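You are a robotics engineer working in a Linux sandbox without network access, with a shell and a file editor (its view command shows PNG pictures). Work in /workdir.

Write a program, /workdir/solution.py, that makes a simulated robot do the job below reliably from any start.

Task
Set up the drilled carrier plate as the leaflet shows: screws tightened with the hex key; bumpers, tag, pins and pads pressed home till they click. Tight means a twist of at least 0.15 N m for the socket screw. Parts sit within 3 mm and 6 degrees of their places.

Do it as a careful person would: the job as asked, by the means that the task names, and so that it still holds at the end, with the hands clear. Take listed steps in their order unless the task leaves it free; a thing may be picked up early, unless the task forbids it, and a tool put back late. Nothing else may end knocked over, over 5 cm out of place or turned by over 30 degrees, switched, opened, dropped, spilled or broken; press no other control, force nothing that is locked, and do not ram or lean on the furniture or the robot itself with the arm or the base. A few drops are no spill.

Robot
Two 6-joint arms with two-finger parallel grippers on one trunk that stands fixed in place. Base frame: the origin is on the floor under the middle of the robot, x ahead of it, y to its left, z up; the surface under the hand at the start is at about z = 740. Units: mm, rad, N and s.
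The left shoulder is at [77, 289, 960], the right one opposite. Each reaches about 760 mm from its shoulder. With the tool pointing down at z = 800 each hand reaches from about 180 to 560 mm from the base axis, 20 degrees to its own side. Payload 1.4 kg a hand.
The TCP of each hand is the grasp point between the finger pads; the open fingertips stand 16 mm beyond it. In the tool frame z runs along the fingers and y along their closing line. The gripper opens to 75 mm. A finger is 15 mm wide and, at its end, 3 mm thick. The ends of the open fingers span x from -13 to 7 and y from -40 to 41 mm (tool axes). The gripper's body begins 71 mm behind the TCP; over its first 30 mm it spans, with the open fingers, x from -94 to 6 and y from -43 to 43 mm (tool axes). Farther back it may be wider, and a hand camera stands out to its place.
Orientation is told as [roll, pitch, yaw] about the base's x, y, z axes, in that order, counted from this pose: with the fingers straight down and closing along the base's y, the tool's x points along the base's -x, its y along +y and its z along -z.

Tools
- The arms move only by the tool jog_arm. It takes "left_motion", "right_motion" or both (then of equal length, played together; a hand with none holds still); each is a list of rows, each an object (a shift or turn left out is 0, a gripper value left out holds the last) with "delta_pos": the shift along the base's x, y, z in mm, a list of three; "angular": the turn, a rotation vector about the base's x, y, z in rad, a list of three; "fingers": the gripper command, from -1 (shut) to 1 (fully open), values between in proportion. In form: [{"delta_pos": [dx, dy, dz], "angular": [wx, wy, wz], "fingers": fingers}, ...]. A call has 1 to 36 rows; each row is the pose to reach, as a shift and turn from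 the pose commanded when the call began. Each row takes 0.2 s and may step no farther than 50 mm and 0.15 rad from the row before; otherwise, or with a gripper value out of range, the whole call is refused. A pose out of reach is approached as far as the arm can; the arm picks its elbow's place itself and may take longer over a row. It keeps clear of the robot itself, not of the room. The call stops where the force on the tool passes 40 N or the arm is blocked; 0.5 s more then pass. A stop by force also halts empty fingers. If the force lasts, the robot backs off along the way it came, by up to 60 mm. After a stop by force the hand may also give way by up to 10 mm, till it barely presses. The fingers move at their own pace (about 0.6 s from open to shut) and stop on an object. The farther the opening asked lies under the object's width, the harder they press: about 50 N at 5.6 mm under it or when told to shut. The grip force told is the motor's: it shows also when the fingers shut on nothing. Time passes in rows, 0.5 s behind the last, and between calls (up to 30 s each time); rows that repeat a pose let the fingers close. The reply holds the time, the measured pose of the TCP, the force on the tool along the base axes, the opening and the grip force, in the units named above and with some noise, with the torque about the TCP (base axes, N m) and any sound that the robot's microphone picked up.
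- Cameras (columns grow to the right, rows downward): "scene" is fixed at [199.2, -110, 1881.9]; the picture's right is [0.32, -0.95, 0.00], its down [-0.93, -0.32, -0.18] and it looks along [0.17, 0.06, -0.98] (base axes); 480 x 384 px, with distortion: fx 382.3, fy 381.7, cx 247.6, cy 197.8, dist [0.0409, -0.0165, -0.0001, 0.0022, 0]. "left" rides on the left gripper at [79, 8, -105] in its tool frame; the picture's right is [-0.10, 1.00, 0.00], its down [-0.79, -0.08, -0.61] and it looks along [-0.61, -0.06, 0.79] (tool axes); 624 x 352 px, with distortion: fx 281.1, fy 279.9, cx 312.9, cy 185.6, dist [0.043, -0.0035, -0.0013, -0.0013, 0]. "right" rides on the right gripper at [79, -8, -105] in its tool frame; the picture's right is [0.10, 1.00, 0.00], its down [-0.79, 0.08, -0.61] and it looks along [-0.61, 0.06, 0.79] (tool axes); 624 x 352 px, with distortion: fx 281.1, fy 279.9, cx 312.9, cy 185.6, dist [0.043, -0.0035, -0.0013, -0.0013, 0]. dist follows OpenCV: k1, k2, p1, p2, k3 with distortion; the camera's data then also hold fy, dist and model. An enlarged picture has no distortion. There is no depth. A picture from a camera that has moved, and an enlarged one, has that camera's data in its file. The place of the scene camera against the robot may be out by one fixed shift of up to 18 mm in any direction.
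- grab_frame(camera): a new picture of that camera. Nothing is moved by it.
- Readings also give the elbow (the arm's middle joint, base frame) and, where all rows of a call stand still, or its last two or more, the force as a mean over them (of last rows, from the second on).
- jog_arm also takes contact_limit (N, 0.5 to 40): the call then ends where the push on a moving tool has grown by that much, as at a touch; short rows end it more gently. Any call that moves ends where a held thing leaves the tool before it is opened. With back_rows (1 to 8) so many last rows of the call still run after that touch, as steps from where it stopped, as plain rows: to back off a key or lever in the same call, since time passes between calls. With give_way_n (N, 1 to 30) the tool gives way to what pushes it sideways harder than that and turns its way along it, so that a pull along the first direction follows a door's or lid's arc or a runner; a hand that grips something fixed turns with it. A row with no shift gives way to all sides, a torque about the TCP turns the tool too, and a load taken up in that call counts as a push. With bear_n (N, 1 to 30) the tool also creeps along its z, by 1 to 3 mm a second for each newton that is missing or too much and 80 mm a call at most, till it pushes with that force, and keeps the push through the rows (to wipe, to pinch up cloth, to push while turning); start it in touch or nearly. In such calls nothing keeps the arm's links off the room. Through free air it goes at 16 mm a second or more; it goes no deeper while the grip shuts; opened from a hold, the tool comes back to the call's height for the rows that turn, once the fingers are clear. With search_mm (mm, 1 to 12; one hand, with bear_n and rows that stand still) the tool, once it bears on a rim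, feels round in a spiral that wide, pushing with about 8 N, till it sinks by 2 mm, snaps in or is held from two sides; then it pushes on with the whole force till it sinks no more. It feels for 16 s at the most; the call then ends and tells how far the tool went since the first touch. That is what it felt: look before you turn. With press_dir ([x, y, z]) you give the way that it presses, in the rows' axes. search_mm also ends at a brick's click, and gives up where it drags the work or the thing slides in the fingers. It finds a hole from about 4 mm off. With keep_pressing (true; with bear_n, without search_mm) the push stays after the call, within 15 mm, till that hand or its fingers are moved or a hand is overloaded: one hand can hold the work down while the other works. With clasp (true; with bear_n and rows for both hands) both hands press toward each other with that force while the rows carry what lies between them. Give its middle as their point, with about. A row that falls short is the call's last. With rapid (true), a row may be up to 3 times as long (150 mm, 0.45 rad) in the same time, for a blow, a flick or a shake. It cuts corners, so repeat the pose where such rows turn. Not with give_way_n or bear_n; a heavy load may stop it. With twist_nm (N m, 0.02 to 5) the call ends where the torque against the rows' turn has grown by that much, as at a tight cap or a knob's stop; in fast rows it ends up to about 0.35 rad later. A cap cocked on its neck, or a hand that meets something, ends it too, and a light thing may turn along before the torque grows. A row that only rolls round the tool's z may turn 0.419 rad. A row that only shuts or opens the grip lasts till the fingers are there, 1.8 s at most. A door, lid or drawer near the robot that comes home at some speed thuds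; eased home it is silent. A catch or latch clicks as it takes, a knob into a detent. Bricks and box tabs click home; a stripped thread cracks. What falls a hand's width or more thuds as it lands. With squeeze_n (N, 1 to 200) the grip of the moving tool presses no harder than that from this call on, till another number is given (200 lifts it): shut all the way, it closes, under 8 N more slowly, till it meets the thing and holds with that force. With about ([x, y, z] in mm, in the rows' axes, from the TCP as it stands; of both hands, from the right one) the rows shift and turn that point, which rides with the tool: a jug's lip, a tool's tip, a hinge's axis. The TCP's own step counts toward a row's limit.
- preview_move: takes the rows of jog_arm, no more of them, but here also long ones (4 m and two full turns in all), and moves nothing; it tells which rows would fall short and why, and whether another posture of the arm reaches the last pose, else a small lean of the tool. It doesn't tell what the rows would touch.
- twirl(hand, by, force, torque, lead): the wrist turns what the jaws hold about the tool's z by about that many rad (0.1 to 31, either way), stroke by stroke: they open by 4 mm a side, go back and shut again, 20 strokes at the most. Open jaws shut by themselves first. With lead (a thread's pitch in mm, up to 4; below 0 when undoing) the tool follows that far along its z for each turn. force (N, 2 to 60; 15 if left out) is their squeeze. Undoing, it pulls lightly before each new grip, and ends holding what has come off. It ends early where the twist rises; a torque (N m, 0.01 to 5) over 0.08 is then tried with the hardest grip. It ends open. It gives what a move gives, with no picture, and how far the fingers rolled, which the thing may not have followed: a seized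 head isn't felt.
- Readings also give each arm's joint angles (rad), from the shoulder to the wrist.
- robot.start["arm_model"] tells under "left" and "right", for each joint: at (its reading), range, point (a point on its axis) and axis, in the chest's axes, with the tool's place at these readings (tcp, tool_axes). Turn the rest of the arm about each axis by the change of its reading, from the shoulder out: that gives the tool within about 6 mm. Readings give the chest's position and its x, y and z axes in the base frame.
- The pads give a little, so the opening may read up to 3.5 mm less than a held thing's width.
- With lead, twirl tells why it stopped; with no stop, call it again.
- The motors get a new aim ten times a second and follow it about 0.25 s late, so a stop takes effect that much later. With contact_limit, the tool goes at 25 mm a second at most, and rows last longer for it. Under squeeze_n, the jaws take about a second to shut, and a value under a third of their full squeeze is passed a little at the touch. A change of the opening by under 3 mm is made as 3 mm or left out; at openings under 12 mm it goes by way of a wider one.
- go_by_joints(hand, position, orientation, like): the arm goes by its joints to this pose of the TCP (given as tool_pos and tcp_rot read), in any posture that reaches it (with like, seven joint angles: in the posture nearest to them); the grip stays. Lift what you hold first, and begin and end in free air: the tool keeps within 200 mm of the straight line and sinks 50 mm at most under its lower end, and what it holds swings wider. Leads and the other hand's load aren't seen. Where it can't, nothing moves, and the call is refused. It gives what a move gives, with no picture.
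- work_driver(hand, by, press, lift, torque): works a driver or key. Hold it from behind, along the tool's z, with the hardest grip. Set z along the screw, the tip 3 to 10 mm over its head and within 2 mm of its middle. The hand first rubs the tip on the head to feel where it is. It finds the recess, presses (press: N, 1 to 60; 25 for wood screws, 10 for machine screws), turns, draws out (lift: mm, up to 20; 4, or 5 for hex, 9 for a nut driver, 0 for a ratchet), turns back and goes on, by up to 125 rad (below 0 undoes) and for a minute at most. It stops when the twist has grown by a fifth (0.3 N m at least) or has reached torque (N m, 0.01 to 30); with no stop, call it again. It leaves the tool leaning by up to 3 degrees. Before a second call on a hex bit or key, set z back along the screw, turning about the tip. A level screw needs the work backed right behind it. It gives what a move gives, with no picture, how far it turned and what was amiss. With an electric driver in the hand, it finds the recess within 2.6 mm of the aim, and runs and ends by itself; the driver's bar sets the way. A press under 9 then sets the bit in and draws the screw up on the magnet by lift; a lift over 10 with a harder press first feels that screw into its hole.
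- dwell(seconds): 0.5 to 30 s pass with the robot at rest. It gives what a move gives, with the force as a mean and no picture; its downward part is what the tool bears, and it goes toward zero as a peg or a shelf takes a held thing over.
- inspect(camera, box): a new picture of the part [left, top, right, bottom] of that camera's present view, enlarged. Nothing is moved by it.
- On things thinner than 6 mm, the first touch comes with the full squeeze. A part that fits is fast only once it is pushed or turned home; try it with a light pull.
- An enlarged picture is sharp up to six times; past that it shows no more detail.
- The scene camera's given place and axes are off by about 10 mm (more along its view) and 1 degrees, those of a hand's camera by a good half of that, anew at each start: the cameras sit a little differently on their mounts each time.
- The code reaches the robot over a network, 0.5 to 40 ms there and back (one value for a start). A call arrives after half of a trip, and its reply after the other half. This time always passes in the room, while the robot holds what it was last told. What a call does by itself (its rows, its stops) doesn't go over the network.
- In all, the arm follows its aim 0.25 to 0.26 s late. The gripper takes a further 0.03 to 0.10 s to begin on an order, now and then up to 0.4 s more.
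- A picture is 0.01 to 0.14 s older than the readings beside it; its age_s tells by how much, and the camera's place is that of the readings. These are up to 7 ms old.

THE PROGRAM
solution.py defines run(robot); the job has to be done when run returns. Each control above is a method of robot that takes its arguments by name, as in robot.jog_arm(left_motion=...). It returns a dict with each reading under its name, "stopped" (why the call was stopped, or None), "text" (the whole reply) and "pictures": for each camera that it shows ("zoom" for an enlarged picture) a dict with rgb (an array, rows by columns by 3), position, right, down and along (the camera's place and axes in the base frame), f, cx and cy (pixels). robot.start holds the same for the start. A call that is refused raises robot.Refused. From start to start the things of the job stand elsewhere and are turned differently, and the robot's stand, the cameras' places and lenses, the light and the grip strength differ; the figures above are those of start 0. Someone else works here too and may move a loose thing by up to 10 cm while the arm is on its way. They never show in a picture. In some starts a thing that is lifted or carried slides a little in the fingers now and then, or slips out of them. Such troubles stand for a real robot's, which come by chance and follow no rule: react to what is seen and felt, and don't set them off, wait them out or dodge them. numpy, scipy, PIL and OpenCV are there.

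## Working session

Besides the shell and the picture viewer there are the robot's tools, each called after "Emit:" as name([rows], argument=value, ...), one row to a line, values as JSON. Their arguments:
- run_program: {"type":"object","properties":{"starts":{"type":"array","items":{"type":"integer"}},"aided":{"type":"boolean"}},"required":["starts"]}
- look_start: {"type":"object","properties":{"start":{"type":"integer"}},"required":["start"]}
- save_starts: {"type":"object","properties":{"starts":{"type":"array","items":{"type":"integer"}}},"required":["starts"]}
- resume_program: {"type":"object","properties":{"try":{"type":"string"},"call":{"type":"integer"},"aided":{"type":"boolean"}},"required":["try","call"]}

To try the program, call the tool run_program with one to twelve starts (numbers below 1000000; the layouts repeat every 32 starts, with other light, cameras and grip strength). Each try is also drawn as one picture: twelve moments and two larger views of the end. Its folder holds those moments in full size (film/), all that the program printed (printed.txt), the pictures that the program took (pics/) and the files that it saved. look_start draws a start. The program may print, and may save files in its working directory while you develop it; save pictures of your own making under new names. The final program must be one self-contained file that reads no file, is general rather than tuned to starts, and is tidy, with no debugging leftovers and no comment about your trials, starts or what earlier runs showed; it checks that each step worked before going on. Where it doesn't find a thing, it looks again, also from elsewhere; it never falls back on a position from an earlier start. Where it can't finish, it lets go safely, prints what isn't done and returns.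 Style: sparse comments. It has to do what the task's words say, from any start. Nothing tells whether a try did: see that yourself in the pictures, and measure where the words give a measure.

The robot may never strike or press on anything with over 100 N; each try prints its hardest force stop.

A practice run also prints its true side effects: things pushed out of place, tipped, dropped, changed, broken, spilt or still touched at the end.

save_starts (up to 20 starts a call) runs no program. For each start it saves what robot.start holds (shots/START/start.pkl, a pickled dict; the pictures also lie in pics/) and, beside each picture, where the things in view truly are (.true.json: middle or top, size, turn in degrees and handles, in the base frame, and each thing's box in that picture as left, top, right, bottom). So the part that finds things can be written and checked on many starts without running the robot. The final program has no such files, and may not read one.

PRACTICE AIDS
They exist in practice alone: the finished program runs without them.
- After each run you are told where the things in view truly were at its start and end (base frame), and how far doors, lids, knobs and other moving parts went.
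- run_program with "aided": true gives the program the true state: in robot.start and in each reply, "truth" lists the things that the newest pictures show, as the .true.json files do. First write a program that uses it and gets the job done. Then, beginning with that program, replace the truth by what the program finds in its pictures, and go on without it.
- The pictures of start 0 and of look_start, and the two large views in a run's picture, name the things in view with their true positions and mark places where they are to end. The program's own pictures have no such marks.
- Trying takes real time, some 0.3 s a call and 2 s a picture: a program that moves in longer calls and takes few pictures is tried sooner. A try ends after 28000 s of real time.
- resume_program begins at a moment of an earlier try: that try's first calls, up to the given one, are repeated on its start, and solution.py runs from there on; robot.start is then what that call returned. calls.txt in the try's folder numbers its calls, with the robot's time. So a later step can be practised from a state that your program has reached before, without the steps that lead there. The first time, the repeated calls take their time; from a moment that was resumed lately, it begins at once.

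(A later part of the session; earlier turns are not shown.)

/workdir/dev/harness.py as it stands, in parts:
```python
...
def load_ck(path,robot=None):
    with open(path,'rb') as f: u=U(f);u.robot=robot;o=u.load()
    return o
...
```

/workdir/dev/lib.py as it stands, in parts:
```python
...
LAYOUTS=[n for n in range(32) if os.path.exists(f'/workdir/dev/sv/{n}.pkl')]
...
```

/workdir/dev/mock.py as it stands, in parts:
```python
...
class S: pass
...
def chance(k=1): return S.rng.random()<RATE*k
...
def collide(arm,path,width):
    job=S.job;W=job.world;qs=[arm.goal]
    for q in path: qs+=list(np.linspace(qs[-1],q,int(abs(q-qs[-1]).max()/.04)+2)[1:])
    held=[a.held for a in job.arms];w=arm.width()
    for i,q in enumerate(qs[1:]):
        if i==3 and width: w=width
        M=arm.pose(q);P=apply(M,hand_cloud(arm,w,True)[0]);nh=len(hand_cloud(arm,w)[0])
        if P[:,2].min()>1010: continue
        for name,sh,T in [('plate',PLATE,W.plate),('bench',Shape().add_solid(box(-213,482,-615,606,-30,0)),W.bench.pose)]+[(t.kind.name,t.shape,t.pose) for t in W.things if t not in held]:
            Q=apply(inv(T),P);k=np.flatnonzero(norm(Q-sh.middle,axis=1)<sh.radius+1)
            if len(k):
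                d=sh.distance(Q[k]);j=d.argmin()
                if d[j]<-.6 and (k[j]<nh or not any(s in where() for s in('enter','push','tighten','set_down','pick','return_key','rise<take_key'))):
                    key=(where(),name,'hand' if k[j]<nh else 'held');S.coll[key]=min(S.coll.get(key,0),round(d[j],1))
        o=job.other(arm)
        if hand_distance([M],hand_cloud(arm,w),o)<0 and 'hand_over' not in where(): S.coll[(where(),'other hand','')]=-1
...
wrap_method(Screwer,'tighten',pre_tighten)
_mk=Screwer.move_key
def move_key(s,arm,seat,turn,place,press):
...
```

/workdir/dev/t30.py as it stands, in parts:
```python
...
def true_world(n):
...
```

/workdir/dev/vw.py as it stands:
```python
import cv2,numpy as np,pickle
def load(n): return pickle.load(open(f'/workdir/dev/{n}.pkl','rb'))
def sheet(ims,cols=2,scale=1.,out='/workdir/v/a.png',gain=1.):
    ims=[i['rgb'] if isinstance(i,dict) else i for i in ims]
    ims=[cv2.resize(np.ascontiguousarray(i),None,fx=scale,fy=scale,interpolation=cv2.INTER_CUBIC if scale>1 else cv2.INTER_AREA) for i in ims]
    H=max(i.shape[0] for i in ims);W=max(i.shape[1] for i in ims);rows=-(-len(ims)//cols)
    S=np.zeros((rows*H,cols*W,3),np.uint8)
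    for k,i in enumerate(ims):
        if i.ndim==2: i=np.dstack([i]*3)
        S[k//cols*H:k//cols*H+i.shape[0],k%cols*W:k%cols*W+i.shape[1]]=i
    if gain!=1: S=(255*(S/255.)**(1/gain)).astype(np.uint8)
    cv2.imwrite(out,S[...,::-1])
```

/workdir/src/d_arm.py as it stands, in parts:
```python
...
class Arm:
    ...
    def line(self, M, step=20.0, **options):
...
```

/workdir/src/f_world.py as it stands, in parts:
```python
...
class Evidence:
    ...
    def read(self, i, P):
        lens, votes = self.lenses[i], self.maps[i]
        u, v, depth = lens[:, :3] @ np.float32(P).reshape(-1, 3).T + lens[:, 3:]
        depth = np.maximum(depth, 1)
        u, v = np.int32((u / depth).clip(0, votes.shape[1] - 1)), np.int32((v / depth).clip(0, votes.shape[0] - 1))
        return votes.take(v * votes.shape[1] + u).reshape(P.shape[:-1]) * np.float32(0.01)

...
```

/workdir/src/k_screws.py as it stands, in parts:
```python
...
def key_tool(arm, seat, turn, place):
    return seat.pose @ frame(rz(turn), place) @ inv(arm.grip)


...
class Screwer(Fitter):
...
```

```bash
cd /workdir; cat src/j_fit.py; sed -n '/^class Arm/,$p' src/d_arm.py
```

```text
# ---------------------------------------------------------------- fitting the parts

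CLICKING = (BUMPER, TAG, THIN_PIN, THICK_PIN, PAD)


class Astray(Trouble):
    """The plate or the key block is not where it was thought to be."""


class Balked(Trouble):
    """A part does not go in as it is held."""


class Fitter(Handler):
    def align(self, arm, seat, views, doubt, hidden=()):
        """Correct the arm's pose by what the views show around this seat."""
        spot, others = apply(seat.pose, (0, 0, seat.entry)), self.world.blockers(arm.held, *seat.below())
        found = fit(seat.landmarks, seat.root, [(view, view.pose) for view in views], [doubt] * 3 + [0.004 * doubt] * 3, shift(spot),
                    lambda view: [b for b in others(view) if b[1] is not seat.root] + [(shape, view.tool @ M, 0.8) for shape, M in hidden])
        note('plate', found.score, found.count, untwist(shift(-spot) @ found.pose @ inv(seat.root) @ shift(spot)) * (1, 1, 1, 57, 57, 57))
        if found.score > 0.35:
            arm.local = seat.root @ inv(found.pose) @ arm.local
            for view in views:
                arm.place(view)
        return found.score > 0.35

    def sight(self, arm, seat, doubt):
        """Measure the held part, and the things around its seat, from where the hand is."""
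        thing, spot = arm.held, apply(seat.pose, (0, 0, seat.entry))
        if arm.has_lost():
            raise Trouble(f'the {thing.kind.name} slipped out')
        foot = apply(arm.pose() @ arm.grip, thing.kind.cloud[thing.kind.cloud[:, 2] < 42])
        views = [arm.look(), arm.look(np.vstack([widened(foot, 6), spot + box(-16, 16, -16, 16, -6, 0)]))]
        self.fit_held(arm, views if thing.kind.height > 42 else views[1:], 0.5 * doubt, self.world.blockers(thing)(views[0])[1:])
        if thing.kind is KEY:
            self.find_tip(arm, views[1], min(doubt, 2))
        good = self.align(arm, seat, views, doubt, [(thing.shape, arm.grip)])
        note('view', views[0], 'wide', 'plate', self.world.plate)
        return good

    def offset(self, arm, seat):
        return apply(inv(seat.pose) @ arm.pose(), arm.grip[:3, 3])

    def push(self, arm, seat, tool, force):
        """Press the held part down with this force; returns its height over the seat."""
        try:
            arm.bear(self.aim(arm, seat.pose, tool, max(self.offset(arm, seat)[2], 0)), -force * EZ, arm.grip[:3, 3])
        except Stopped as stop:
            if 'blocked' not in str(stop):
                raise
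        note('push', force, self.offset(arm, seat), np.degrees((inv(seat.pose) @ arm.pose() @ arm.grip)[:2, 2]), 'F', np.array(self.link.reply[arm.name + '_wrist_force']), arm.width())
        return self.offset(arm, seat)[2]

    def get_bearings(self, arm, seat):
        if not (self.sight(arm, seat, 2.0) or self.sight(arm, seat, 5.0)):
            raise Astray(f'{seat.name} is not seen')

    def touch_down(self, arm, seat, tool, nudge):
        """Lower the held part, by sight, onto the mouth of its seat."""
        arm.line(shift(nudge) @ self.aim(arm, seat.pose, tool, seat.entry + 3.5), step=8)
        self.sight(arm, seat, 1.0)
        note('hover', self.offset(arm, seat), nudge)
        hover = shift(nudge) @ self.aim(arm, seat.pose, tool, seat.entry + 3.5)
        arm.settle(hover, 0.8, arm.grip[:3, 3], 3)
        note('settled', self.offset(arm, seat))
        arm.line(shift(0, 0, -6) @ hover, step=3, learn=0)
        note('touch', self.offset(arm, seat))

    def sinks(self, arm, seat, tool):
        """Push the part into the mouth; it gets a firm push only once it is seen to be on its way."""
        for force in (2, 4, 7, 11, 16):
            if force == 11:
                self.sight(arm, seat, 1.0)
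                x, y, z = self.offset(arm, seat)
                note('seen', x, y, z)
                if z > seat.entry - (0.4 if np.hypot(x, y) < 0.6 else 1.5):
                    return False
            if self.push(arm, seat, tool, force) < seat.started or 'snap' in self.link.heard:
                return norm(self.offset(arm, seat)[:2]) < 7
        return False

    def enter(self, arm, seat, tool):
        """Bring the held part over its seat and get it well started there, feeling round the place if need be."""
        room, nudges, again = Room(self.world, arm.held), [(0, 0)], False
        self.travel(arm, self.aim(arm, seat.pose, tool, seat.entry + 14))
        self.get_bearings(arm, seat)
        self.link.heard, ray = '', frame(rz(heading(-tool[:3, 0])))
        for attempt in range(8):
            deepest, nudge = self.aim(arm, seat.pose, tool, seat.entry - 4), apply(ray, (*nudges[0], 0))
            if arm.slack(deepest) < 0.03 or room.lack(deepest[None], hand_cloud(arm, arm.span))[0] > 1:
                raise Trouble(f'the {seat.kind.name} has turned in the fingers')
            self.touch_down(arm, seat, tool, nudge)
            if self.sinks(arm, seat, tool):
                return
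            miss = seat.pose[:3, :3] @ self.offset(arm, seat) - nudge
            if not attempt:
                ahead = 2 * np.sign(seat.entry - miss[2])
                nudges += [(ahead, 0), (-ahead, 0), (0, 1.8), (0, -1.8), (2 * ahead, 0), (-2 * ahead, 0), (0, 0)]
            again = norm(miss[:2]) > 1.3 and not again
            nudges = nudges if again else nudges[1:]
            self.push(arm, seat, tool, 0)
            arm.line(self.aim(arm, seat.pose, tool, seat.entry + 9), step=8)
        raise Balked(f'the {seat.kind.name} does not go in at {seat.name}')

    def press(self, arm, seat, tool):
        """Push the started part home, till it clicks if it is of that sort, and leave it there."""
        seat.thing, height = arm.held, 99
        with contextlib.suppress(Stopped):
            for force in (8, 12, 16, 20, 24, 30) if seat.kind in CLICKING else (3, 6, 12):
                if 'snap' in self.link.heard or height < (-7 if seat.kind in CLICKING else 1):
                    break
                height = self.push(arm, seat, tool, force)
        height = self.offset(arm, seat)[2]
        note('pressed', force, self.link.heard, self.offset(arm, seat))
        seat.clicked |= 'snap' in self.link.heard
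        seat.thing.pose, seat.thing.home = seat.pose @ shift(0, 0, height * (height > 1.5 and not seat.clicked)), True
        with contextlib.suppress(Stopped):
            self.push(arm, seat, tool, 0)
        self.let_go(arm)
        self.rise(arm)

    def seen_height(self, arm, seat):
        """Look how far the part stands above its seat."""
        thing = seat.thing
        views = [arm.look(), arm.look(around(thing, thing.pose, 12))]
        self.align(arm, seat, views, 1.0)
        found = max((fit(thing.shape, pose, [(views[1], views[1].pose)], [0.4, 0.4, 2.5, 0.02, 0.02, 1e-3], shift(thing.middle()),
                         self.world.blockers(thing), colour=thing.kind.colour)
                     for pose in (seat.pose, seat.pose @ shift(0, 0, 0.7 * seat.entry))), key=lambda found: found.score)
        fill, height = colour_fill(self.world, views[1], thing.kind, found.pose), apply(inv(seat.pose), found.pose[:3, 3])[2]
        note('view', views[1], 'seated', thing.kind.name, found.pose)
        note('seated', found.score, found.count, fill, untwist(inv(seat.pose) @ found.pose) * (1, 1, 1, 57, 57, 57))
        if (found.score < 0.3 or fill < -0.1) and not seat.clicked:
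            seat.thing = None
            raise Gone(thing)
        return height if found.score >= 0.3 else 0

    def confirm(self, seat, arm=None):
        """Check that the part is home; if it is not, take it by a better hold and press again."""
        thing = seat.thing
        for attempt in range(4):
            if arm:
                height = self.seen_height(arm, seat)
                thing.pose = seat.pose @ shift(0, 0, height * (height > 1))
                if height < 2 if seat.clicked else height < 1.2 and (seat.kind not in CLICKING or attempt > 2):
                    thing.pose, seat.done = seat.pose, True
                    return
            legs = pickups(self.arms, Room(self.world, thing), thing.kind, shift(0, 0, -2.5) @ seat.pose)
            if not legs or attempt == 3:
                break
            leg = min(legs, key=lambda leg: leg.cost + 8 * angle(leg.take[:3, 2], -EZ) ** 2 - 0.3 * attempt * leg.take[2, 3])
            arm, leg.take = leg.arm, thing.pose @ inv(seat.pose) @ shift(0, 0, 2.5) @ leg.take
            note('again', arm.name, np.degrees(angle(leg.take[:3, 2], -EZ)))
            self.take_hold(thing, leg)
            self.link.heard = ''
            self.press(arm, seat, leg.take)
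        raise Trouble(f'the {seat.kind.name} at {seat.name} is not home')
class Arm:
    """One arm. Poses are true ones in the base frame; joint angles are as the motors read them."""

    def __init__(self, link, name):
        self.link, self.name, self.base = link, name, BASES[name]
        self.mirror = np.array([1, np.sign(self.base[1]), 1])
        self.sent = self.reading()
        self.first = View(link.reply['pictures'][name])
        self.eye = self.mount = inv(self.sent) @ self.first.told
        self.errors, self.local = np.zeros(len(ERROR_DOUBT)), np.eye(4)
        self.goal = self.motors = self.links = self.command = backward(shift(-self.base) @ self.sent)
        self.side, self.drift, self.skew, self.sightings = np.zeros(6), np.zeros(6), np.zeros(3), []
        self.held = self.grip = self.span = self.wood = None
        self.adrift = False

    def reading(self):
        reply = self.link.reply
        return frame(Rotation.from_euler('xyz', reply[self.name + '_tcp_rot']).as_matrix() @ DOWN, reply[self.name + '_tool_pos'])

    def track(self, reading):
        self.motors = backward(shift(-self.base) @ reading)
        self.links = np.clip(self.links, self.motors - PLAY, self.motors + PLAY)

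    def joints(self):
        """Where the links stand, allowing for the play and the give of the gears."""
        return self.links - GIVE * STIFFNESS * (self.command - self.motors)

    def width(self):
        return self.link.reply[self.name + '_grip_width']

    def has_lost(self):
        return self.held is not None and self.width() < max(self.span - 9, 3)

    def hand(self):
        return make_hand(round(self.width() * 2) / 2)

    def model(self, q, errors, torques=None):
        flex = (SAG + errors[6:10]) * (gravity_torques(q) if torques is None else torques)
        return shift(self.base) @ twist(errors[10:16]) @ forward(q + errors[:6] + np.r_[0, flex, 0]) @ twist(errors[16:])

    def pose(self, q=None):
        return self.local @ self.model(self.joints() if q is None else q, self.errors)

    def rough(self, M):
        """Joint angles for a pose or a stack of poses, leaving out the flex."""
        root = self.local @ shift(self.base) @ twist(self.errors[10:16])
        return backward(inv(root) @ M @ inv(twist(self.errors[16:]))) - self.errors[:6]

    def slack(self, M):
        """How far the joints are from their limits, and the arm from the robot's body, in these poses."""
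        q = self.rough(M)
        return np.minimum(joint_slack(q), 2 * (MOST_INWARD + self.mirror[1] * q[..., 0]))

    def solve(self, M):
        q = rough = self.rough(M)
        for _ in range(2):
            q = rough - np.r_[0, (SAG + self.errors[6:10]) * gravity_torques(q), 0]
        return q

    def aimed(self, radius, z, bearing, tilt, roll=0.0):
        return frame(rz(bearing) @ ry(-tilt) @ rz(roll) @ DOWN, self.base * (1, 1, 0) + rz(bearing) @ (radius, 0, z))

    def play(self, joints, width=None, **options):
        for start in range(0, len(joints), 36):
            poses = [shift(self.base) @ forward(q) for q in joints[start:start + 36]]
            rows = [{'delta_pos': (M[:3, 3] - self.sent[:3, 3]).tolist(),
                     'angular': rotvec(M[:3, :3] @ self.sent[:3, :3].T).tolist()} for M in poses]
            if width is not None:
                rows[0]['fingers'] = float(np.clip(width / 37.5 - 1, -1, 1))
            reply = self.link.call('jog_arm', **{self.name + '_motion': rows}, **options)
            short = re.search(r'out of reach.*?row (\d+)', reply['text'])
            done = joints[start:start + (int(short[1]) if short else 36)]
            self.rebase(done[-1])
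            for q in done:
                self.links = np.where(abs(q - self.command) > 0.02, q, self.links)
            self.track(self.reading())
            if reply['stopped']:
                self.rebase(self.motors)
            if reply['stopped'] or short:
                self.goal, self.adrift = self.motors, True
                raise Stopped(reply['stopped'] or 'the arm fell short')

    def rebase(self, command):
        """Take these joint angles to be the ones that the robot is commanded to."""
        self.command, self.sent = command, shift(self.base) @ forward(command)

    def glide(self, path, step=35.0, turn=0.12, rest=1, width=None, **options):
        """Command the joints along a path, easing in and out."""
        path = np.array([self.command, *path])
        fine = np.vstack([path[:1]] + [np.linspace(a, b, int(abs(b - a).max() / 0.1) + 2)[1:] for a, b in zip(path, path[1:])])
        poses = [forward(q) for q in fine]
        cost = [max(d / step, a / turn, abs(j).max() / (1.5 * turn), 1e-6)
                for (d, a), j in zip(map(gap, poses, poses[1:]), np.diff(fine, axis=0))]
        along = np.r_[0, np.cumsum(cost)]
        pace = np.ones(1)
        while pace.sum() < along[-1]:
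            count = np.arange(len(pace) + 1)
            pace = np.minimum(1, 0.4 * (1 + np.minimum(count, count[::-1])))
        marks = np.cumsum(pace) / pace.sum() * along[-1]
        rows = np.stack([np.interp(marks, along, column) for column in fine.T], 1)
        self.play([*rows, *[rows[-1]] * rest], width, **options)

    def load(self, q, weight):
        """The joint offsets that carry the held thing."""
        middle = apply(forward(q), apply(self.grip, self.held.shape.middle) if self.held else 14 * EZ)
        return joint_torques(q, middle, weight * EZ) * (1 / STIFFNESS + GIVE)

    def follow(self, path, learn=0.3, press=0.0, **options):
        """Go along a path of joint angles, making up for load and friction; part of the miss is learnt for the next move."""
        rows, start, weight = [], self.joints(), self.held.kind.weight if self.held else 0
        self.drift = self.drift * np.exp(-norm(path[-1] - start) / 0.5)
        for before, q in zip([start, *path], path):
            self.side = np.clip(self.side + (q - before) / 0.002, -1, 1)
            rows.append(q + self.drift + self.side * FRICTION_LAG + self.load(q, weight - press))
        self.glide(rows, **options)
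        self.goal = path[-1]
        note('land', self, start, learn, options)
        miss = np.clip(self.goal - self.joints(), -0.06, 0.06)
        if learn and (self.adrift or norm(self.goal - start) > 0.3):
            far = self.adrift or gap(forward(self.goal), forward(self.joints()))[0] > 6
            self.rebase(self.command - (0.9 if far else 0.4) * miss)
            self.adrift = False
        else:
            self.drift = self.drift + learn * miss

    def line(self, M, step=20.0, **options):
        start = self.pose(self.goal)
        distance, turn = gap(start, M)
        count = int(max(distance / 10, turn / 0.06)) + 1
        path = [self.solve(between(start, M, (i + 1) / count)) for i in range(count)]
        if joint_slack(np.array(path)).min() < 0:
            raise Trouble('a straight move leaves the reach of the arm')
        self.follow(path, step=step, **options)

    def settle(self, M, tolerance=0.5, point=(0, 0, 0), tries=6):
        """Trim the command until this point of the tool stands where pose M puts it."""
        for _ in range(tries):
            miss = (apply(self.pose(), point) - apply(M, point)) * (1, 1, 0.6)
            if norm(miss) < tolerance and gap(self.pose(), M)[1] < 0.012 * max(1, 2 * tolerance):
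                break
            self.follow([self.solve(M)], 0.4, step=10)

    def bear(self, M, force, point, torque=(0, 0, 0), step=15.0):
        """Aim at pose M and add the joint offsets that make this point of the tool push with the force."""
        self.goal = self.solve(M)
        push = joint_torques(self.goal, apply(forward(self.goal), point), force, np.array(torque)) * (1 / STIFFNESS + GIVE)
        push *= min(1, MOST_LAG / max(abs(push).max(), 1e-9))
        self.side = np.clip(self.side + (self.goal + push - self.joints()) / 0.002, -1, 1)
        aim = self.goal + self.drift + self.side * FRICTION_LAG + push
        self.glide([np.clip(aim, JOINT_LOW + 0.02, JOINT_HIGH - 0.02)], step=step, turn=0.08, rest=2)

    def fingers(self, width, squeeze=200):
        self.play([self.command], width, squeeze_n=squeeze)

    def look(self, points=None, least=104):
        """A picture, enlarged to the given points of the room if any."""
        if points is None:
            view = View(self.link.call('grab_frame', camera=self.name)['pictures'][self.name])
        else:
            seen = apply(inv(self.pose() @ self.eye), points)
            seen = np.c_[(seen[:, :2] / np.maximum(seen[:, 2:], 10)).clip(-1.3, 1.3), np.ones(len(seen))]
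            uv = cv2.projectPoints(seen, np.zeros(3), np.zeros(3), *self.first.lens)[0][:, 0].clip(0, self.first.size)
            size = self.first.size * min(1, max(least / self.first.size[0], (np.ptp(uv, axis=0) / self.first.size).max()))
            corner = ((uv.min(0) + uv.max(0) - size) / 2).clip(0, self.first.size - size)
            view = View(self.link.call('inspect', camera=self.name, box=[int(v) for v in (*corner, *(corner + size))])['pictures']['zoom'])
        self.track(shift(-self.skew) @ view.told @ inv(self.mount))
        view.joints, view.motors, view.reading, view.arm, view.hand = self.joints(), self.motors, self.reading(), self, self.hand()
        self.place(view)
        return view

    def place(self, view):
        view.tool = self.pose(view.joints)
        view.pose = view.tool @ self.eye

    def find_fingers(self):
        """Measure where the camera sits on the gripper, from the fingers in its picture."""
        self.link.call('dwell', seconds=0.5)
        view, hand = self.look(), self.hand()
        self.mount = inv(self.reading()) @ view.told
        rough = max((fit(hand, shift(self.mount[:3, 2] * d), [(view, self.mount)], [5, 5, 5, 0.01, 0.01, 0.01], self.mount)
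                     for d in (-12, 0, 12)), key=lambda f: f.score)
        if rough.score < 0.65:
            return False
        self.eye = inv(rough.pose) @ self.mount
        shots = [(self.look(apply(self.pose(), box(-5, 5, y - 8, y + 8, -28, 22))), self.mount) for y in (-40, 40)]
        fine = fit(hand, rough.pose, shots + [(view, self.mount)], [1.5, 1.5, 1.5, 0.008, 0.008, 0.008], search=False)
        self.eye = inv(fine.pose) @ self.mount
        return fine.score > 0.62

    def match_readings(self, views):
        """The poses told with the pictures and with the readings differ by a fixed shift; measure it."""
        A = np.vstack([np.c_[np.eye(3), view.reading[:3, :3]] for view in views] + [0.1 * np.eye(3, 6)])
        x = np.linalg.lstsq(A, np.concatenate([(view.told - view.reading)[:3, 3] for view in views] + [np.zeros(3)]), rcond=None)[0]
        self.skew, self.mount = x[:3], frame(self.mount[:3, :3], x[3:])
        for view in views:
            view.joints = view.joints + backward(shift(-self.base - self.skew) @ view.told @ inv(self.mount)) - view.motors
            self.place(view)

    def viewing(self, spot, R, distance, ray=(0, -0.25, 1)):
        """The tool pose of orientation R from which the camera sees the spot along this ray."""
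        camera = frame(R) @ self.eye
        return frame(R, spot - camera[:3, 3] - distance * camera[:3, :3] @ unit(ray))

    def add_sighting(self, view, found, pivot):
        doubt = 3 * found.cov + np.diag(np.square([0.4, 0.4, 0.4, 0.003, 0.003, 0.003]))
        self.sightings.append((view.joints, gravity_torques(view.joints), inv(view.pose) @ found.pose @ pivot, inv(pivot),
                               np.linalg.inv(np.linalg.cholesky(doubt))))

    def misfit(self, errors, plate):
        misses = []
        for q, torques, seen, pivot, weight in self.sightings:
            D = pivot @ inv(plate) @ self.model(q, errors, torques) @ self.eye @ seen
            miss = weight @ np.r_[D[:3, 3], (D - D.T)[(2, 0, 1), (1, 2, 0)] / 2]
            misses.append(miss / (1 + miss @ miss / 30) ** 0.25 if len(self.sightings) > 3 else miss)
        return np.concatenate(misses + [errors / ERROR_DOUBT])


def calibrate(arms, plate, fixed=False):
    """Fit the arms' reading errors, and unless fixed the plate's place, to all sightings of the plate."""
    count = len(ERROR_DOUBT)

    def moved(x):
        return plate if fixed else plate @ frame(rz(x[-1]), (x[-3], x[-2], 0))

    def misfit(x):
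        return np.concatenate([arm.misfit(x[i * count:(i + 1) * count], moved(x)) for i, arm in enumerate(arms)] + [x[-3:] / 50])

    scale = np.r_[np.tile(ERROR_DOUBT, len(arms)), 10, 10, 0.03]
    x = least_squares(misfit, np.r_[np.concatenate([arm.errors for arm in arms]), 0, 0, 0], x_scale=scale, max_nfev=5).x
    for i, arm in enumerate(arms):
        arm.errors, arm.local = x[i * count:(i + 1) * count], np.eye(4)
    return moved(x)
```

```bash
cd /workdir/dev; export OMP_NUM_THREADS=1 OPENBLAS_NUM_THREADS=1
python - <<'E'
s=open('mock.py').read()
s=s.replace("for s in('enter','push','tighten','set_down','pick','return_key','rise<take_key')","for s in('enter','push','tighten','set_down','pick','return_key','rise<take_key','stand_key','peck','take_key')")
s=s.replace("_mk=Screwer.move_key","""Handler.find_tip=lambda *a:None
def socket_angle(s,arm,seat): return S.rng.uniform(-.5,.5)
Screwer.socket_angle=socket_angle
_lk=Screwer.land_key
def land_key(s,arm,seat,turn,aim,wiggle):
    _lk(s,arm,seat,turn,aim,wiggle)
    z=seat.entry if norm(aim[:2])>.7 or chance(2) else seat.entry-3.8
    arm.line(key_tool(arm,seat,turn,aim*(1,1,0)+z*EZ),learn=0)
Screwer.land_key=land_key
_mk=Screwer.move_key""")
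open('mock.py','w').write(s)
E
cat lib.py | head -40; timeout 500 python mock.py -c -v 1 2>&1 | grep -v "^land\|^view" | grep -A40 "^key " | cut -c1-200 | head -90
```

```text
import glob,os,pickle,time,json,sys
for _f in sorted(glob.glob('/workdir/src/*.py')): exec(compile(open(_f).read(),_f,'exec'))
from vw import sheet,load
np.set_printoptions(precision=2,suppress=True,linewidth=200)
def draw(view,C,items,scale=2,blockers=(),im=None,crop=None):
    if im is None: im=cv2.resize((255*(view.rgb/255.)**.7).astype('u1'),None,fx=scale,fy=scale,interpolation=cv2.INTER_CUBIC)
    for it in items:
        sh,M=it[:2];col=it[2] if len(it)>2 else (255,0,255)
        rows=visible_edges(sh,M,view,C,blockers)
        for u in (view.project(apply(inv(C)@M,rows[:,:3]))+.5)*scale-.5: cv2.circle(im,(int(u[0]*16),int(u[1]*16)),12,col,-1,cv2.LINE_AA,4)
    return im
def readtool(r,h): return frame(Rotation.from_euler('xyz',r[h+'_tcp_rot']).as_matrix()@DOWN,r[h+'_tool_pos'])
class FakeRobot:
    class Refused(Exception): pass
    def __init__(s,n): s.start=pickle.load(open(f'/workdir/shots/{n%32}/start.pkl','rb'))
def load_survey(n,drop=(0,9,10,19)):
    d=pickle.load(open(f'/workdir/dev/sv/{n}.pkl','rb'));link=Link(FakeRobot(n));arms=[Arm(link,h) for h in BASES];views=[]
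    for a in arms: a.eye,a.mount=d['eye'][a.name]
    for i,v in enumerate(d['views']):
        if i in drop: continue
        T=v['told'];w=View(dict(rgb=v['rgb'],f=v['f'][0],fy=v['f'][1],cx=v['c'][0]+.5,cy=v['c'][1]+.5,dist=v['dist'],right=T[:3,0],down=T[:3,1],along=T[:3,2],position=T[:3,3]));w.joints,w.tag,w.name=v['joints'],v['tag'],v['name'];w.arm=arms[v['name']=='right'];w.hand=make_hand(75.);w.arm.place(w);views.append(w)
    if "errors" in d and len(d["errors"][0])==len(ERROR_DOUBT):
        for a,e in zip(arms,d['errors']): a.errors=e
        for w in views: w.arm.place(w)
    return arms,views,d
def truth(n):
    T=[]
    for c in ('scene','left','right'):
        for t in json.load(open(f'/workdir/shots/{n%32}/pics/000_{c}.true.json'))['things']:
            if not any(u['name']==t['name'] and u['centre']==t['centre'] for u in T): T.append(t)
    return T
LAYOUTS=[n for n in range(32) if os.path.exists(f'/workdir/dev/sv/{n}.pkl')]
def ortho(views,plate,z,x0,x1,y0,y1,res,grid=50):
    X,Y=np.meshgrid(np.arange(x1,x0,-1/res),np.arange(y1,y0,-1/res),indexing='ij')
    P=apply(plate,np.stack([X,Y,0*X+z-768],-1));out=np.zeros((*X.shape,3),'u1');best=np.zeros(X.shape)
    for v in views:
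        Q=apply(inv(v.pose),P);uv=v.project(Q);m=np.zeros(v.size[::-1],'u1')
        for h in v.hand.hulls[:5]: cv2.fillConvexPoly(m,cv2.convexHull(v.project(apply(inv(v.pose)@v.tool,h)).astype('i4')),1)
        m=cv2.dilate(m,np.ones((9,9),'u1'))
        d=P-v.pose[:3,3];w=(-d[...,2]/norm(d,axis=-1))*(Q[...,2]>20)*v.inside(uv,2)*(1-cv2.remap(m,uv.astype('f4'),None,cv2.INTER_NEAREST))
```

```bash
cd /workdir/dev; export OMP_NUM_THREADS=1 OPENBLAS_NUM_THREADS=1
timeout 500 python mock.py -c -v 1 > /tmp/m1.txt 2>&1; grep -n "key\|tighten\|Trace\|Error\|COLL\|sim " /tmp/m1.txt | cut -c1-200 | head -40; tail -5 /tmp/m1.txt | cut -c1-300
```

```text
1:Traceback (most recent call last):
11:FileNotFoundError: [Errno 2] No such file or directory: '/workdir/dev/sv/1.pkl'
                 ~~~~~~~~~~~^^^
  File "/workdir/dev/lib.py", line 17, in load_survey
    d=pickle.load(open(f'/workdir/dev/sv/{n}.pkl','rb'));link=Link(FakeRobot(n));arms=[Arm(link,h) for h in BASES];views=[]
                  ~~~~^^^^^^^^^^^^^^^^^^^^^^^^^^^^^^^^^
FileNotFoundError: [Errno 2] No such file or directory: '/workdir/dev/sv/1.pkl'
```

```bash
cd /workdir/dev; ls sv; cat t30.py | head -40; cat t70.py | head -30; ls ../runs | tail -30
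```

```text
0.pkl
10.pkl
11.pkl
12.pkl
13.pkl
14.pkl
15.pkl
16.pkl
17.pkl
18.pkl
19.pkl
2.pkl
20.pkl
21.pkl
22.pkl
23.pkl
24.pkl
25.pkl
26.pkl
27.pkl
29.pkl
30.pkl
31.pkl
4.pkl
5.pkl
6.pkl
7.pkl
8.pkl
9.pkl
things0.pkl
things10.pkl
things11.pkl
things12.pkl
things13.pkl
things14.pkl
things15.pkl
things16.pkl
things17.pkl
things18.pkl
things19.pkl
things2.pkl
things20.pkl
things21.pkl
things22.pkl
things23.pkl
things24.pkl
things25.pkl
things26.pkl
things27.pkl
things29.pkl
things30.pkl
things31.pkl
things4.pkl
things5.pkl
things6.pkl
things7.pkl
things8.pkl
things9.pkl
from lib import *
def true_world(n):
    arms,views,d=load_survey(n);plate=d['plate'];G=gauge(plate)
    K={k.name:k for k in (LEAFLET,TRAY,RACK,BLOCK,KEY,*PARTS)}
    W=World.__new__(World);W.plate=plate;W.things=[]
    W.bench=Thing(Kind('bench','wood',1,Shape().add_solid(box(-213,482,-615,606,-1,0))),level(plate,TABLE))
    seen=[Thing(K[k],p) for k,p in pickle.load(open(f'/workdir/dev/sv/things{n}.pkl','rb'))]
    for t in truth(n):
        k=TRUE[t['name']];tilt=np.radians(t['tilt']);c=apply(G,t['centre']);yaw=np.radians(t['yaw'])
        near=[x for x in seen if x.kind is k and norm(x.middle()-c)<12]
        if t['tilt']>20 and near: yaw=heading(near[0].pose[:3,2]) if abs(near[0].pose[2,2])<.95 else 0
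        R,o=placed(k,np.r_[c,yaw,tilt][None]);th=Thing(k,frame(R[0],o[0]))
        if t['tilt']<5 and k is not THIN_PIN: th.pose[2,3]=W0(th.pose[2,3])
        W.things.append(th)
    for x in seen:
        if len(W.all(x.kind))<x.kind.count and all(norm(x.middle()-y.middle())>15 or x.kind in (LEAFLET,TRAY,RACK,BLOCK,KEY) for y in W.things): W.things.append(x)
    for a in arms: a.held=None
    return W,arms
W0=lambda z:min((740,748,750,760,768),key=lambda f:abs(f-z))
def lean(g): return round(np.degrees(np.arctan2(-g[2,0],-g[2,2])))
if __name__=='__main__':
  for n in [int(a) for a in sys.argv[1:]] or LAYOUTS:
    W,arms=true_world(n);t0=time.time();out=[]
    for step in make_steps(W):
        while step:
            kind=step[0].kind;seats=[s for s in step if s.kind is kind]
            th=[t for t in W.all(kind) if not t.home]
            plans=[(p,t) for t in th[:1] for p in [plan_route(W,arms,t,seats)] if p]
            if not plans:
                out.append(f"NONE({kind.name} {th and th[0].middle().round()} t{th and np.degrees(angle(th[0].pose[:3,2],EZ)).round()})");seat=seats[0];t=th and th[0]
            else:
                (cost,legs,seat,tool),t=min(plans,key=lambda p:p[0][0])
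                if len(legs)>2 or cost>7.5 or (abs(lean(legs[0].grasp))>46 and kind not in (SCREW,THICK_PIN)): out.append(kind.name.split()[-1][:5]+':'+''.join(('^' if l.aloft else '_')+l.arm.name[0]+str(lean(l.grasp)) for l in legs)+f'={cost:.0f}')
            step.remove(seat)
            if t: t.pose=seat.pose;t.home=True
    print(n,W.plate[:2,3].round(),f'{time.time()-t0:.0f}s',' '.join(out),flush=True)
from lib import *
from t30 import true_world
from topv import top
CASES=[(4,SCREW,(261,47)),(6,SCREW,(539,312)),(9,TAG,(305,239)),(10,SCREW,(246,458)),(11,BUMPER,(693,7)),(14,SCREW,(649,473)),(15,PAD,(619,32)),(16,GUIDE,(689,-1)),(16,PAD,(752,-320)),(16,PAD,(759,-139)),(20,GUIDE,(542,-158)),(21,THICK_PIN,(664,15)),(21,SCREW,(517,372)),(26,GUIDE,(767,-223)),(26,THICK_PIN,(619,264)),(30,TAG,(321,203))]
def case(n,kind,at):
    W,arms=true_world(n);t=min(W.all(kind),key=lambda t:norm(t.middle()[:2]-at));steps=make_steps(W)
    for st in steps:
        if any(s.kind is kind for s in st): break
        for s in st: u=next(u for u in W.all(s.kind) if not u.home);u.pose=s.pose;u.home=True
    return W,arms,t,[s for s in st if s.kind is kind]
if __name__=='__main__':
  ims=[]
  for n,kind,at in CASES:
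    W,arms,t,seats=case(n,kind,at)
    room=Room(W,t);legs=pickups(arms,room,kind,t.pose);r=plan_route(W,arms,t,seats)
    m=t.middle();z=t.pose[:3,2]
    near=sorted((round(float(o.shape.distance(apply(inv(o.pose),m[None]))[0])),o.kind.name) for o in W.things+[type('P',(),dict(shape=PLATE,pose=W.plate,kind=Kind('plate','steel',1,PLATE)))] if o is not t)[:2]
    print(n,kind.name,m.round(),'ROUTE' if r else '','axis',z.round(2),'r',[round(norm((m-b)[:2])) for b in BASES.values()],'picks',[(l.arm.name[0],l.width,round(np.degrees(angle(l.take[:3,2],-EZ))),round(float(l.cost),1)) for l in sorted(legs,key=lambda l:l.cost)[:3]],len(legs),near)
    im=top(W,m);cv2.putText(im,f'{n} {kind.name}',(4,14),0,.5,(255,255,0));ims.append(cv2.resize(im,(300,300)))
  cv2.imwrite('../v/a.png',np.vstack([np.hstack(ims[i:i+4]) for i in range(0,16,4)])[...,::-1])
021_start8
022_start0
022_start8
023_start0
024_start0
025_start0
026_start32
026_start34
026_start37
026_start38
026_start40
026_start44
026_start45
026_start50
026_start51
026_start52
026_start57
026_start63
027_start65
027_start67
027_start68
027_start73
027_start74
027_start75
027_start78
027_start80
027_start85
027_start90
027_start92
027_start94
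```

```bash
cd /workdir/dev; cat harness.py; ls ../runs/027_start65 | head -50
```

```text
import lib,io
from lib import *
KINDS={k.name:k for k in (LEAFLET,TRAY,RACK,BLOCK,KEY,*PARTS,Kind('plate','steel',1,PLATE))}
class P(pickle.Pickler):
    def persistent_id(s,o):
        if isinstance(o,Kind) and o.name in KINDS: return ('k',o.name)
        if isinstance(o,Shape):
            for k in KINDS.values():
                if o is k.shape: return ('s',k.name)
        if isinstance(o,Spy): return ('r','')
class U(pickle.Unpickler):
    def persistent_load(s,i): return KINDS[i[1]] if i[0]=='k' else KINDS[i[1]].shape if i[0]=='s' else s.robot
class Abort(BaseException): pass
LIMIT=[1e9]
class Spy:
    def __init__(s,robot): s.robot,s.start,s.Refused,s.n,s.log=robot,robot.start,robot.Refused,0,open('log.txt','w');NOTEFILE[0]=s.log;s.t=0
    def __getattr__(s,name):
        def f(**a):
            if s.t>LIMIT[0]: raise Abort()
            t0=time.time();r=getattr(s.robot,name)(**a);s.n+=1;s.t=r.get('t',s.t)
            extra=r['text'] if name not in('jog_arm','inspect','grab_frame') or r.get('stopped') or any(w in r['text'].lower() for w in('click','thud','crack','heard','sound','short')) else ''
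            extra=' | '.join(l for l in extra.split('\n') if not l.startswith(('left_','right_','chest','t:')) and 'joints allow a turn' not in l)
            if r.get('stopped'): print('STOPTEXT',r['text'],file=s.log)
            print(s.n,name,r.get('t'),f'w{time.time()-t0:.1f} c{time.process_time():.0f}',{k:(len(v) if 'motion' in k else v) for k,v in a.items()},extra[:400],file=s.log,flush=True);return r
        return f
def startno(): return int(os.getcwd().split('start')[-1].split('_')[0])
def checkpoint(job,tag=''):
    spy=job.link.robot;os.makedirs('/workdir/dev/ck',exist_ok=True)
    job.link.reply={k:v for k,v in job.link.reply.items() if k not in('pictures','truth')}
    with open(f"/workdir/dev/ck/{startno()}_{job.link.reply['t']:.1f}.pkl",'wb') as f: P(f).dump((job,spy.n))
    print(f"CK {tag} call {spy.n} t {job.link.reply['t']:.1f} cpu {time.process_time():.0f}",file=spy.log,flush=True)
def load_ck(path,robot=None):
    with open(path,'rb') as f: u=U(f);u.robot=robot;o=u.load()
    return o
def restore(robot):
    spy=Spy(robot)
    if robot.start['t']==0: return None,spy
    c=min(glob.glob(f'/workdir/dev/ck/{startno()}_*.pkl'),key=lambda p:(round(abs(float(p.split('_')[-1][:-4])-robot.start['t']),1),-os.path.getmtime(p)))
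    job,spy.n=load_ck(c,spy);[a.__dict__.setdefault(k,np.zeros(6)) for a in job.arms for k in ('drift','side')];print('resumed',os.path.basename(c),'at',robot.start['t']);job.link.reply=robot.start if 'left_tool_pos' in robot.start else job.link.reply
    return job,spy
def keep(views,name):
    pickle.dump([{k:v for k,v in w.__dict__.items() if k not in('arm','hand','tones')}|dict(name=w.arm.name,eye=w.arm.eye,wood=w.arm.wood,width=2*w.hand.hulls[0][0,1]) for w in views],open(name,'wb'))
def kept(name):
    out=[]
    def stream(p):
        with open(p,'rb') as f:
            while f.peek(1): yield pickle.load(f)
    for d in pickle.load(open(name,'rb')) if name.endswith('.pkl') else stream(glob.glob(f'/workdir/runs/{name}*/views.pk')[0]):
        v=View.__new__(View);v.__dict__.update(d);v.hand=make_hand(d['width']);v.arm=type('A',(),dict(wood=d['wood'],name=d['name'],eye=d['eye']));out.append(v)
    return out
def check_world(W,n):
    G=inv(gauge(W.plate));msg=[]
    for t in truth(n):
        k=TRUE[t['name']];c=[(norm(apply(G,x.middle())-t['centre']),i,x) for i,x in enumerate(W.all(k))]
        if not c or min(c)[0]>8: msg.append(f"MISS {k.name} {t['centre']} {min(c)[0] if c else 0:.0f}");continue
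        e,_,x=min(c);tilt=np.degrees(angle(x.pose[:3,2],EZ))
        if abs(tilt-t['tilt'])>9: msg.append(f"tilt {k.name} {tilt:.0f}/{t['tilt']}")
        elif k is GUIDE and abs(wrap(heading((G@x.pose)[:3,0])-np.radians(t['yaw'])))>.15: msg.append(f"yaw {np.degrees(heading((G@x.pose)[:3,0])):.0f}/{t['yaw']}")
    return msg+[f'count {k.name} {len(W.all(k))}' for k in (LEAFLET,TRAY,RACK,BLOCK,KEY,*PARTS) if len(W.all(k))!=k.count]
calls.txt
film
film.png
log.txt
pics
printed.txt
solution.py
views.pk
```

```bash
cd /workdir/dev; export OMP_NUM_THREADS=1 OPENBLAS_NUM_THREADS=1
python - <<'E'
s=open('t30.py').read()
s=s.replace("def true_world(n):\n","""def true_world(n):
    if n in (1,3,28):
        import harness
        job,_=harness.load_ck(min(glob.glob(f'/workdir/dev/ck/{n+64}_*.pkl'),key=lambda p:float(p.split('_')[-1][:-4])))
        for a in job.arms: a.adrift=False
        return job.world,job.arms
""")
open('t30.py','w').write(s)
s=open('mock.py').read()
s=s.replace("or LAYOUTS:","or range(32):")
open('mock.py','w').write(s)
E
timeout 500 python mock.py -c -v 1 > /tmp/m1.txt 2>&1; grep -n "key\|tighten\|Trace\|Error\|COLL\|sim " /tmp/m1.txt | cut -c1-200 | head -40; tail -5 /tmp/m1.txt | cut -c1-300
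```

```text
216:key left 45.0
217:examine hex key 0.9 1.0 100 [0. 0. 0.] [ 0.01 -0.01]
218:examine hex key 0.9 1.0 100 [0. 0. 0.] [ 0.01 -0.01]
221:held hex key 0.9 100 [-0. -0.  0. -0.  0. -0.]
222:tighten [231.78  75.  ]
223:held hex key 0.9 100 [ 0.  0.  0.  0. -0.  0.]
228:held hex key 0.9 100 [ 0. -0. -0. -0. -0. -0.]
246:held hex key 0.9 100 [-0.  0.  0. -0. -0.  0.]
248:tighten [152.29 120.  ]
249:held hex key 0.9 100 [-0. -0.  0. -0. -0. -0.]
254:held hex key 0.9 100 [-0.  0.  0. -0. -0. -0.]
266:held hex key 0.9 100 [ 0. -0.  0. -0. -0. -0.]
271:held hex key 0.9 100 [ 0. -0. -0. -0. -0. -0.]
282:held hex key 0.9 100 [ 0. -0. -0. -0. -0. -0.]
287:held hex key 0.9 100 [ 0. -0. -0. -0. -0. -0.]
299:held hex key 0.9 100 [ 0. -0.  0. -0. -0. -0.]
304:tighten [152.29 120.  ]
305:held hex key 0.9 100 [ 0. -0.  0. -0.  0.  0.]
310:tighten [152.29 120.  ]
311:held hex key 0.9 100 [-0. -0.  0.  0.  0.  0.]
316:held hex key 0.9 100 [-0. -0. -0.  0.  0. -0.]
328:held hex key 0.9 100 [-0. -0. -0. -0.  0. -0.]
333:tighten [152.29 120.  ]
334:held hex key 0.9 100 [-0.  0. -0.  0. -0. -0.]
339:held hex key 0.9 100 [ 0. -0. -0.  0.  0.  0.]
351:held hex key 0.9 100 [-0. -0. -0. -0.  0. -0.]
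356:held hex key 0.9 100 [-0. -0. -0. -0. -0. -0.]
366:held hex key 0.9 100 [ 0. -0.  0.  0. -0.  0.]
371:held hex key 0.9 100 [-0.  0. -0. -0. -0. -0.]
382:tighten [152.29 120.  ]
383:held hex key 0.9 100 [-0.  0. -0.  0. -0.  0.]
388:held hex key 0.9 100 [-0. -0. -0. -0. -0.  0.]
399:held hex key 0.9 100 [ 0.  0.  0. -0. -0. -0.]
404:held hex key 0.9 100 [-0. -0.  0.  0. -0.  0.]
405:===== the key block hex key [('left', False, 72, 38)] lean 37.78 2.9 t 837.1
406:examine hex key 0.9 1.0 100 [0. 0. 0.] [0. 0.]
407:examine hex key 0.9 1.0 100 [0. 0. 0.] [0. 0.]
410:held hex key 0.9 100 [-0.  0.  0. -0.  0.  0.]
411:held hex key 0.9 100 [ 0.  0. -0. -0.  0. -0.]
416:held hex key 0.9 100 [-0.  0.  0. -0.  0.  0.]
Not done: screw at right.
    sim 1254s calls 609 pics 268 cpu 73s bumper:_r45>45=4 black post:_l45>45=6
    COLL ('travel<tighten<use_key<tighten_screws<run', 'limit', '') -1
    COLL ('tighten<use_key<tighten_screws<run', 'limit', '') -1
    COLL ('land_key<peck<tighten<use_key<tighten_screws<run', 'limit', '') -1
```

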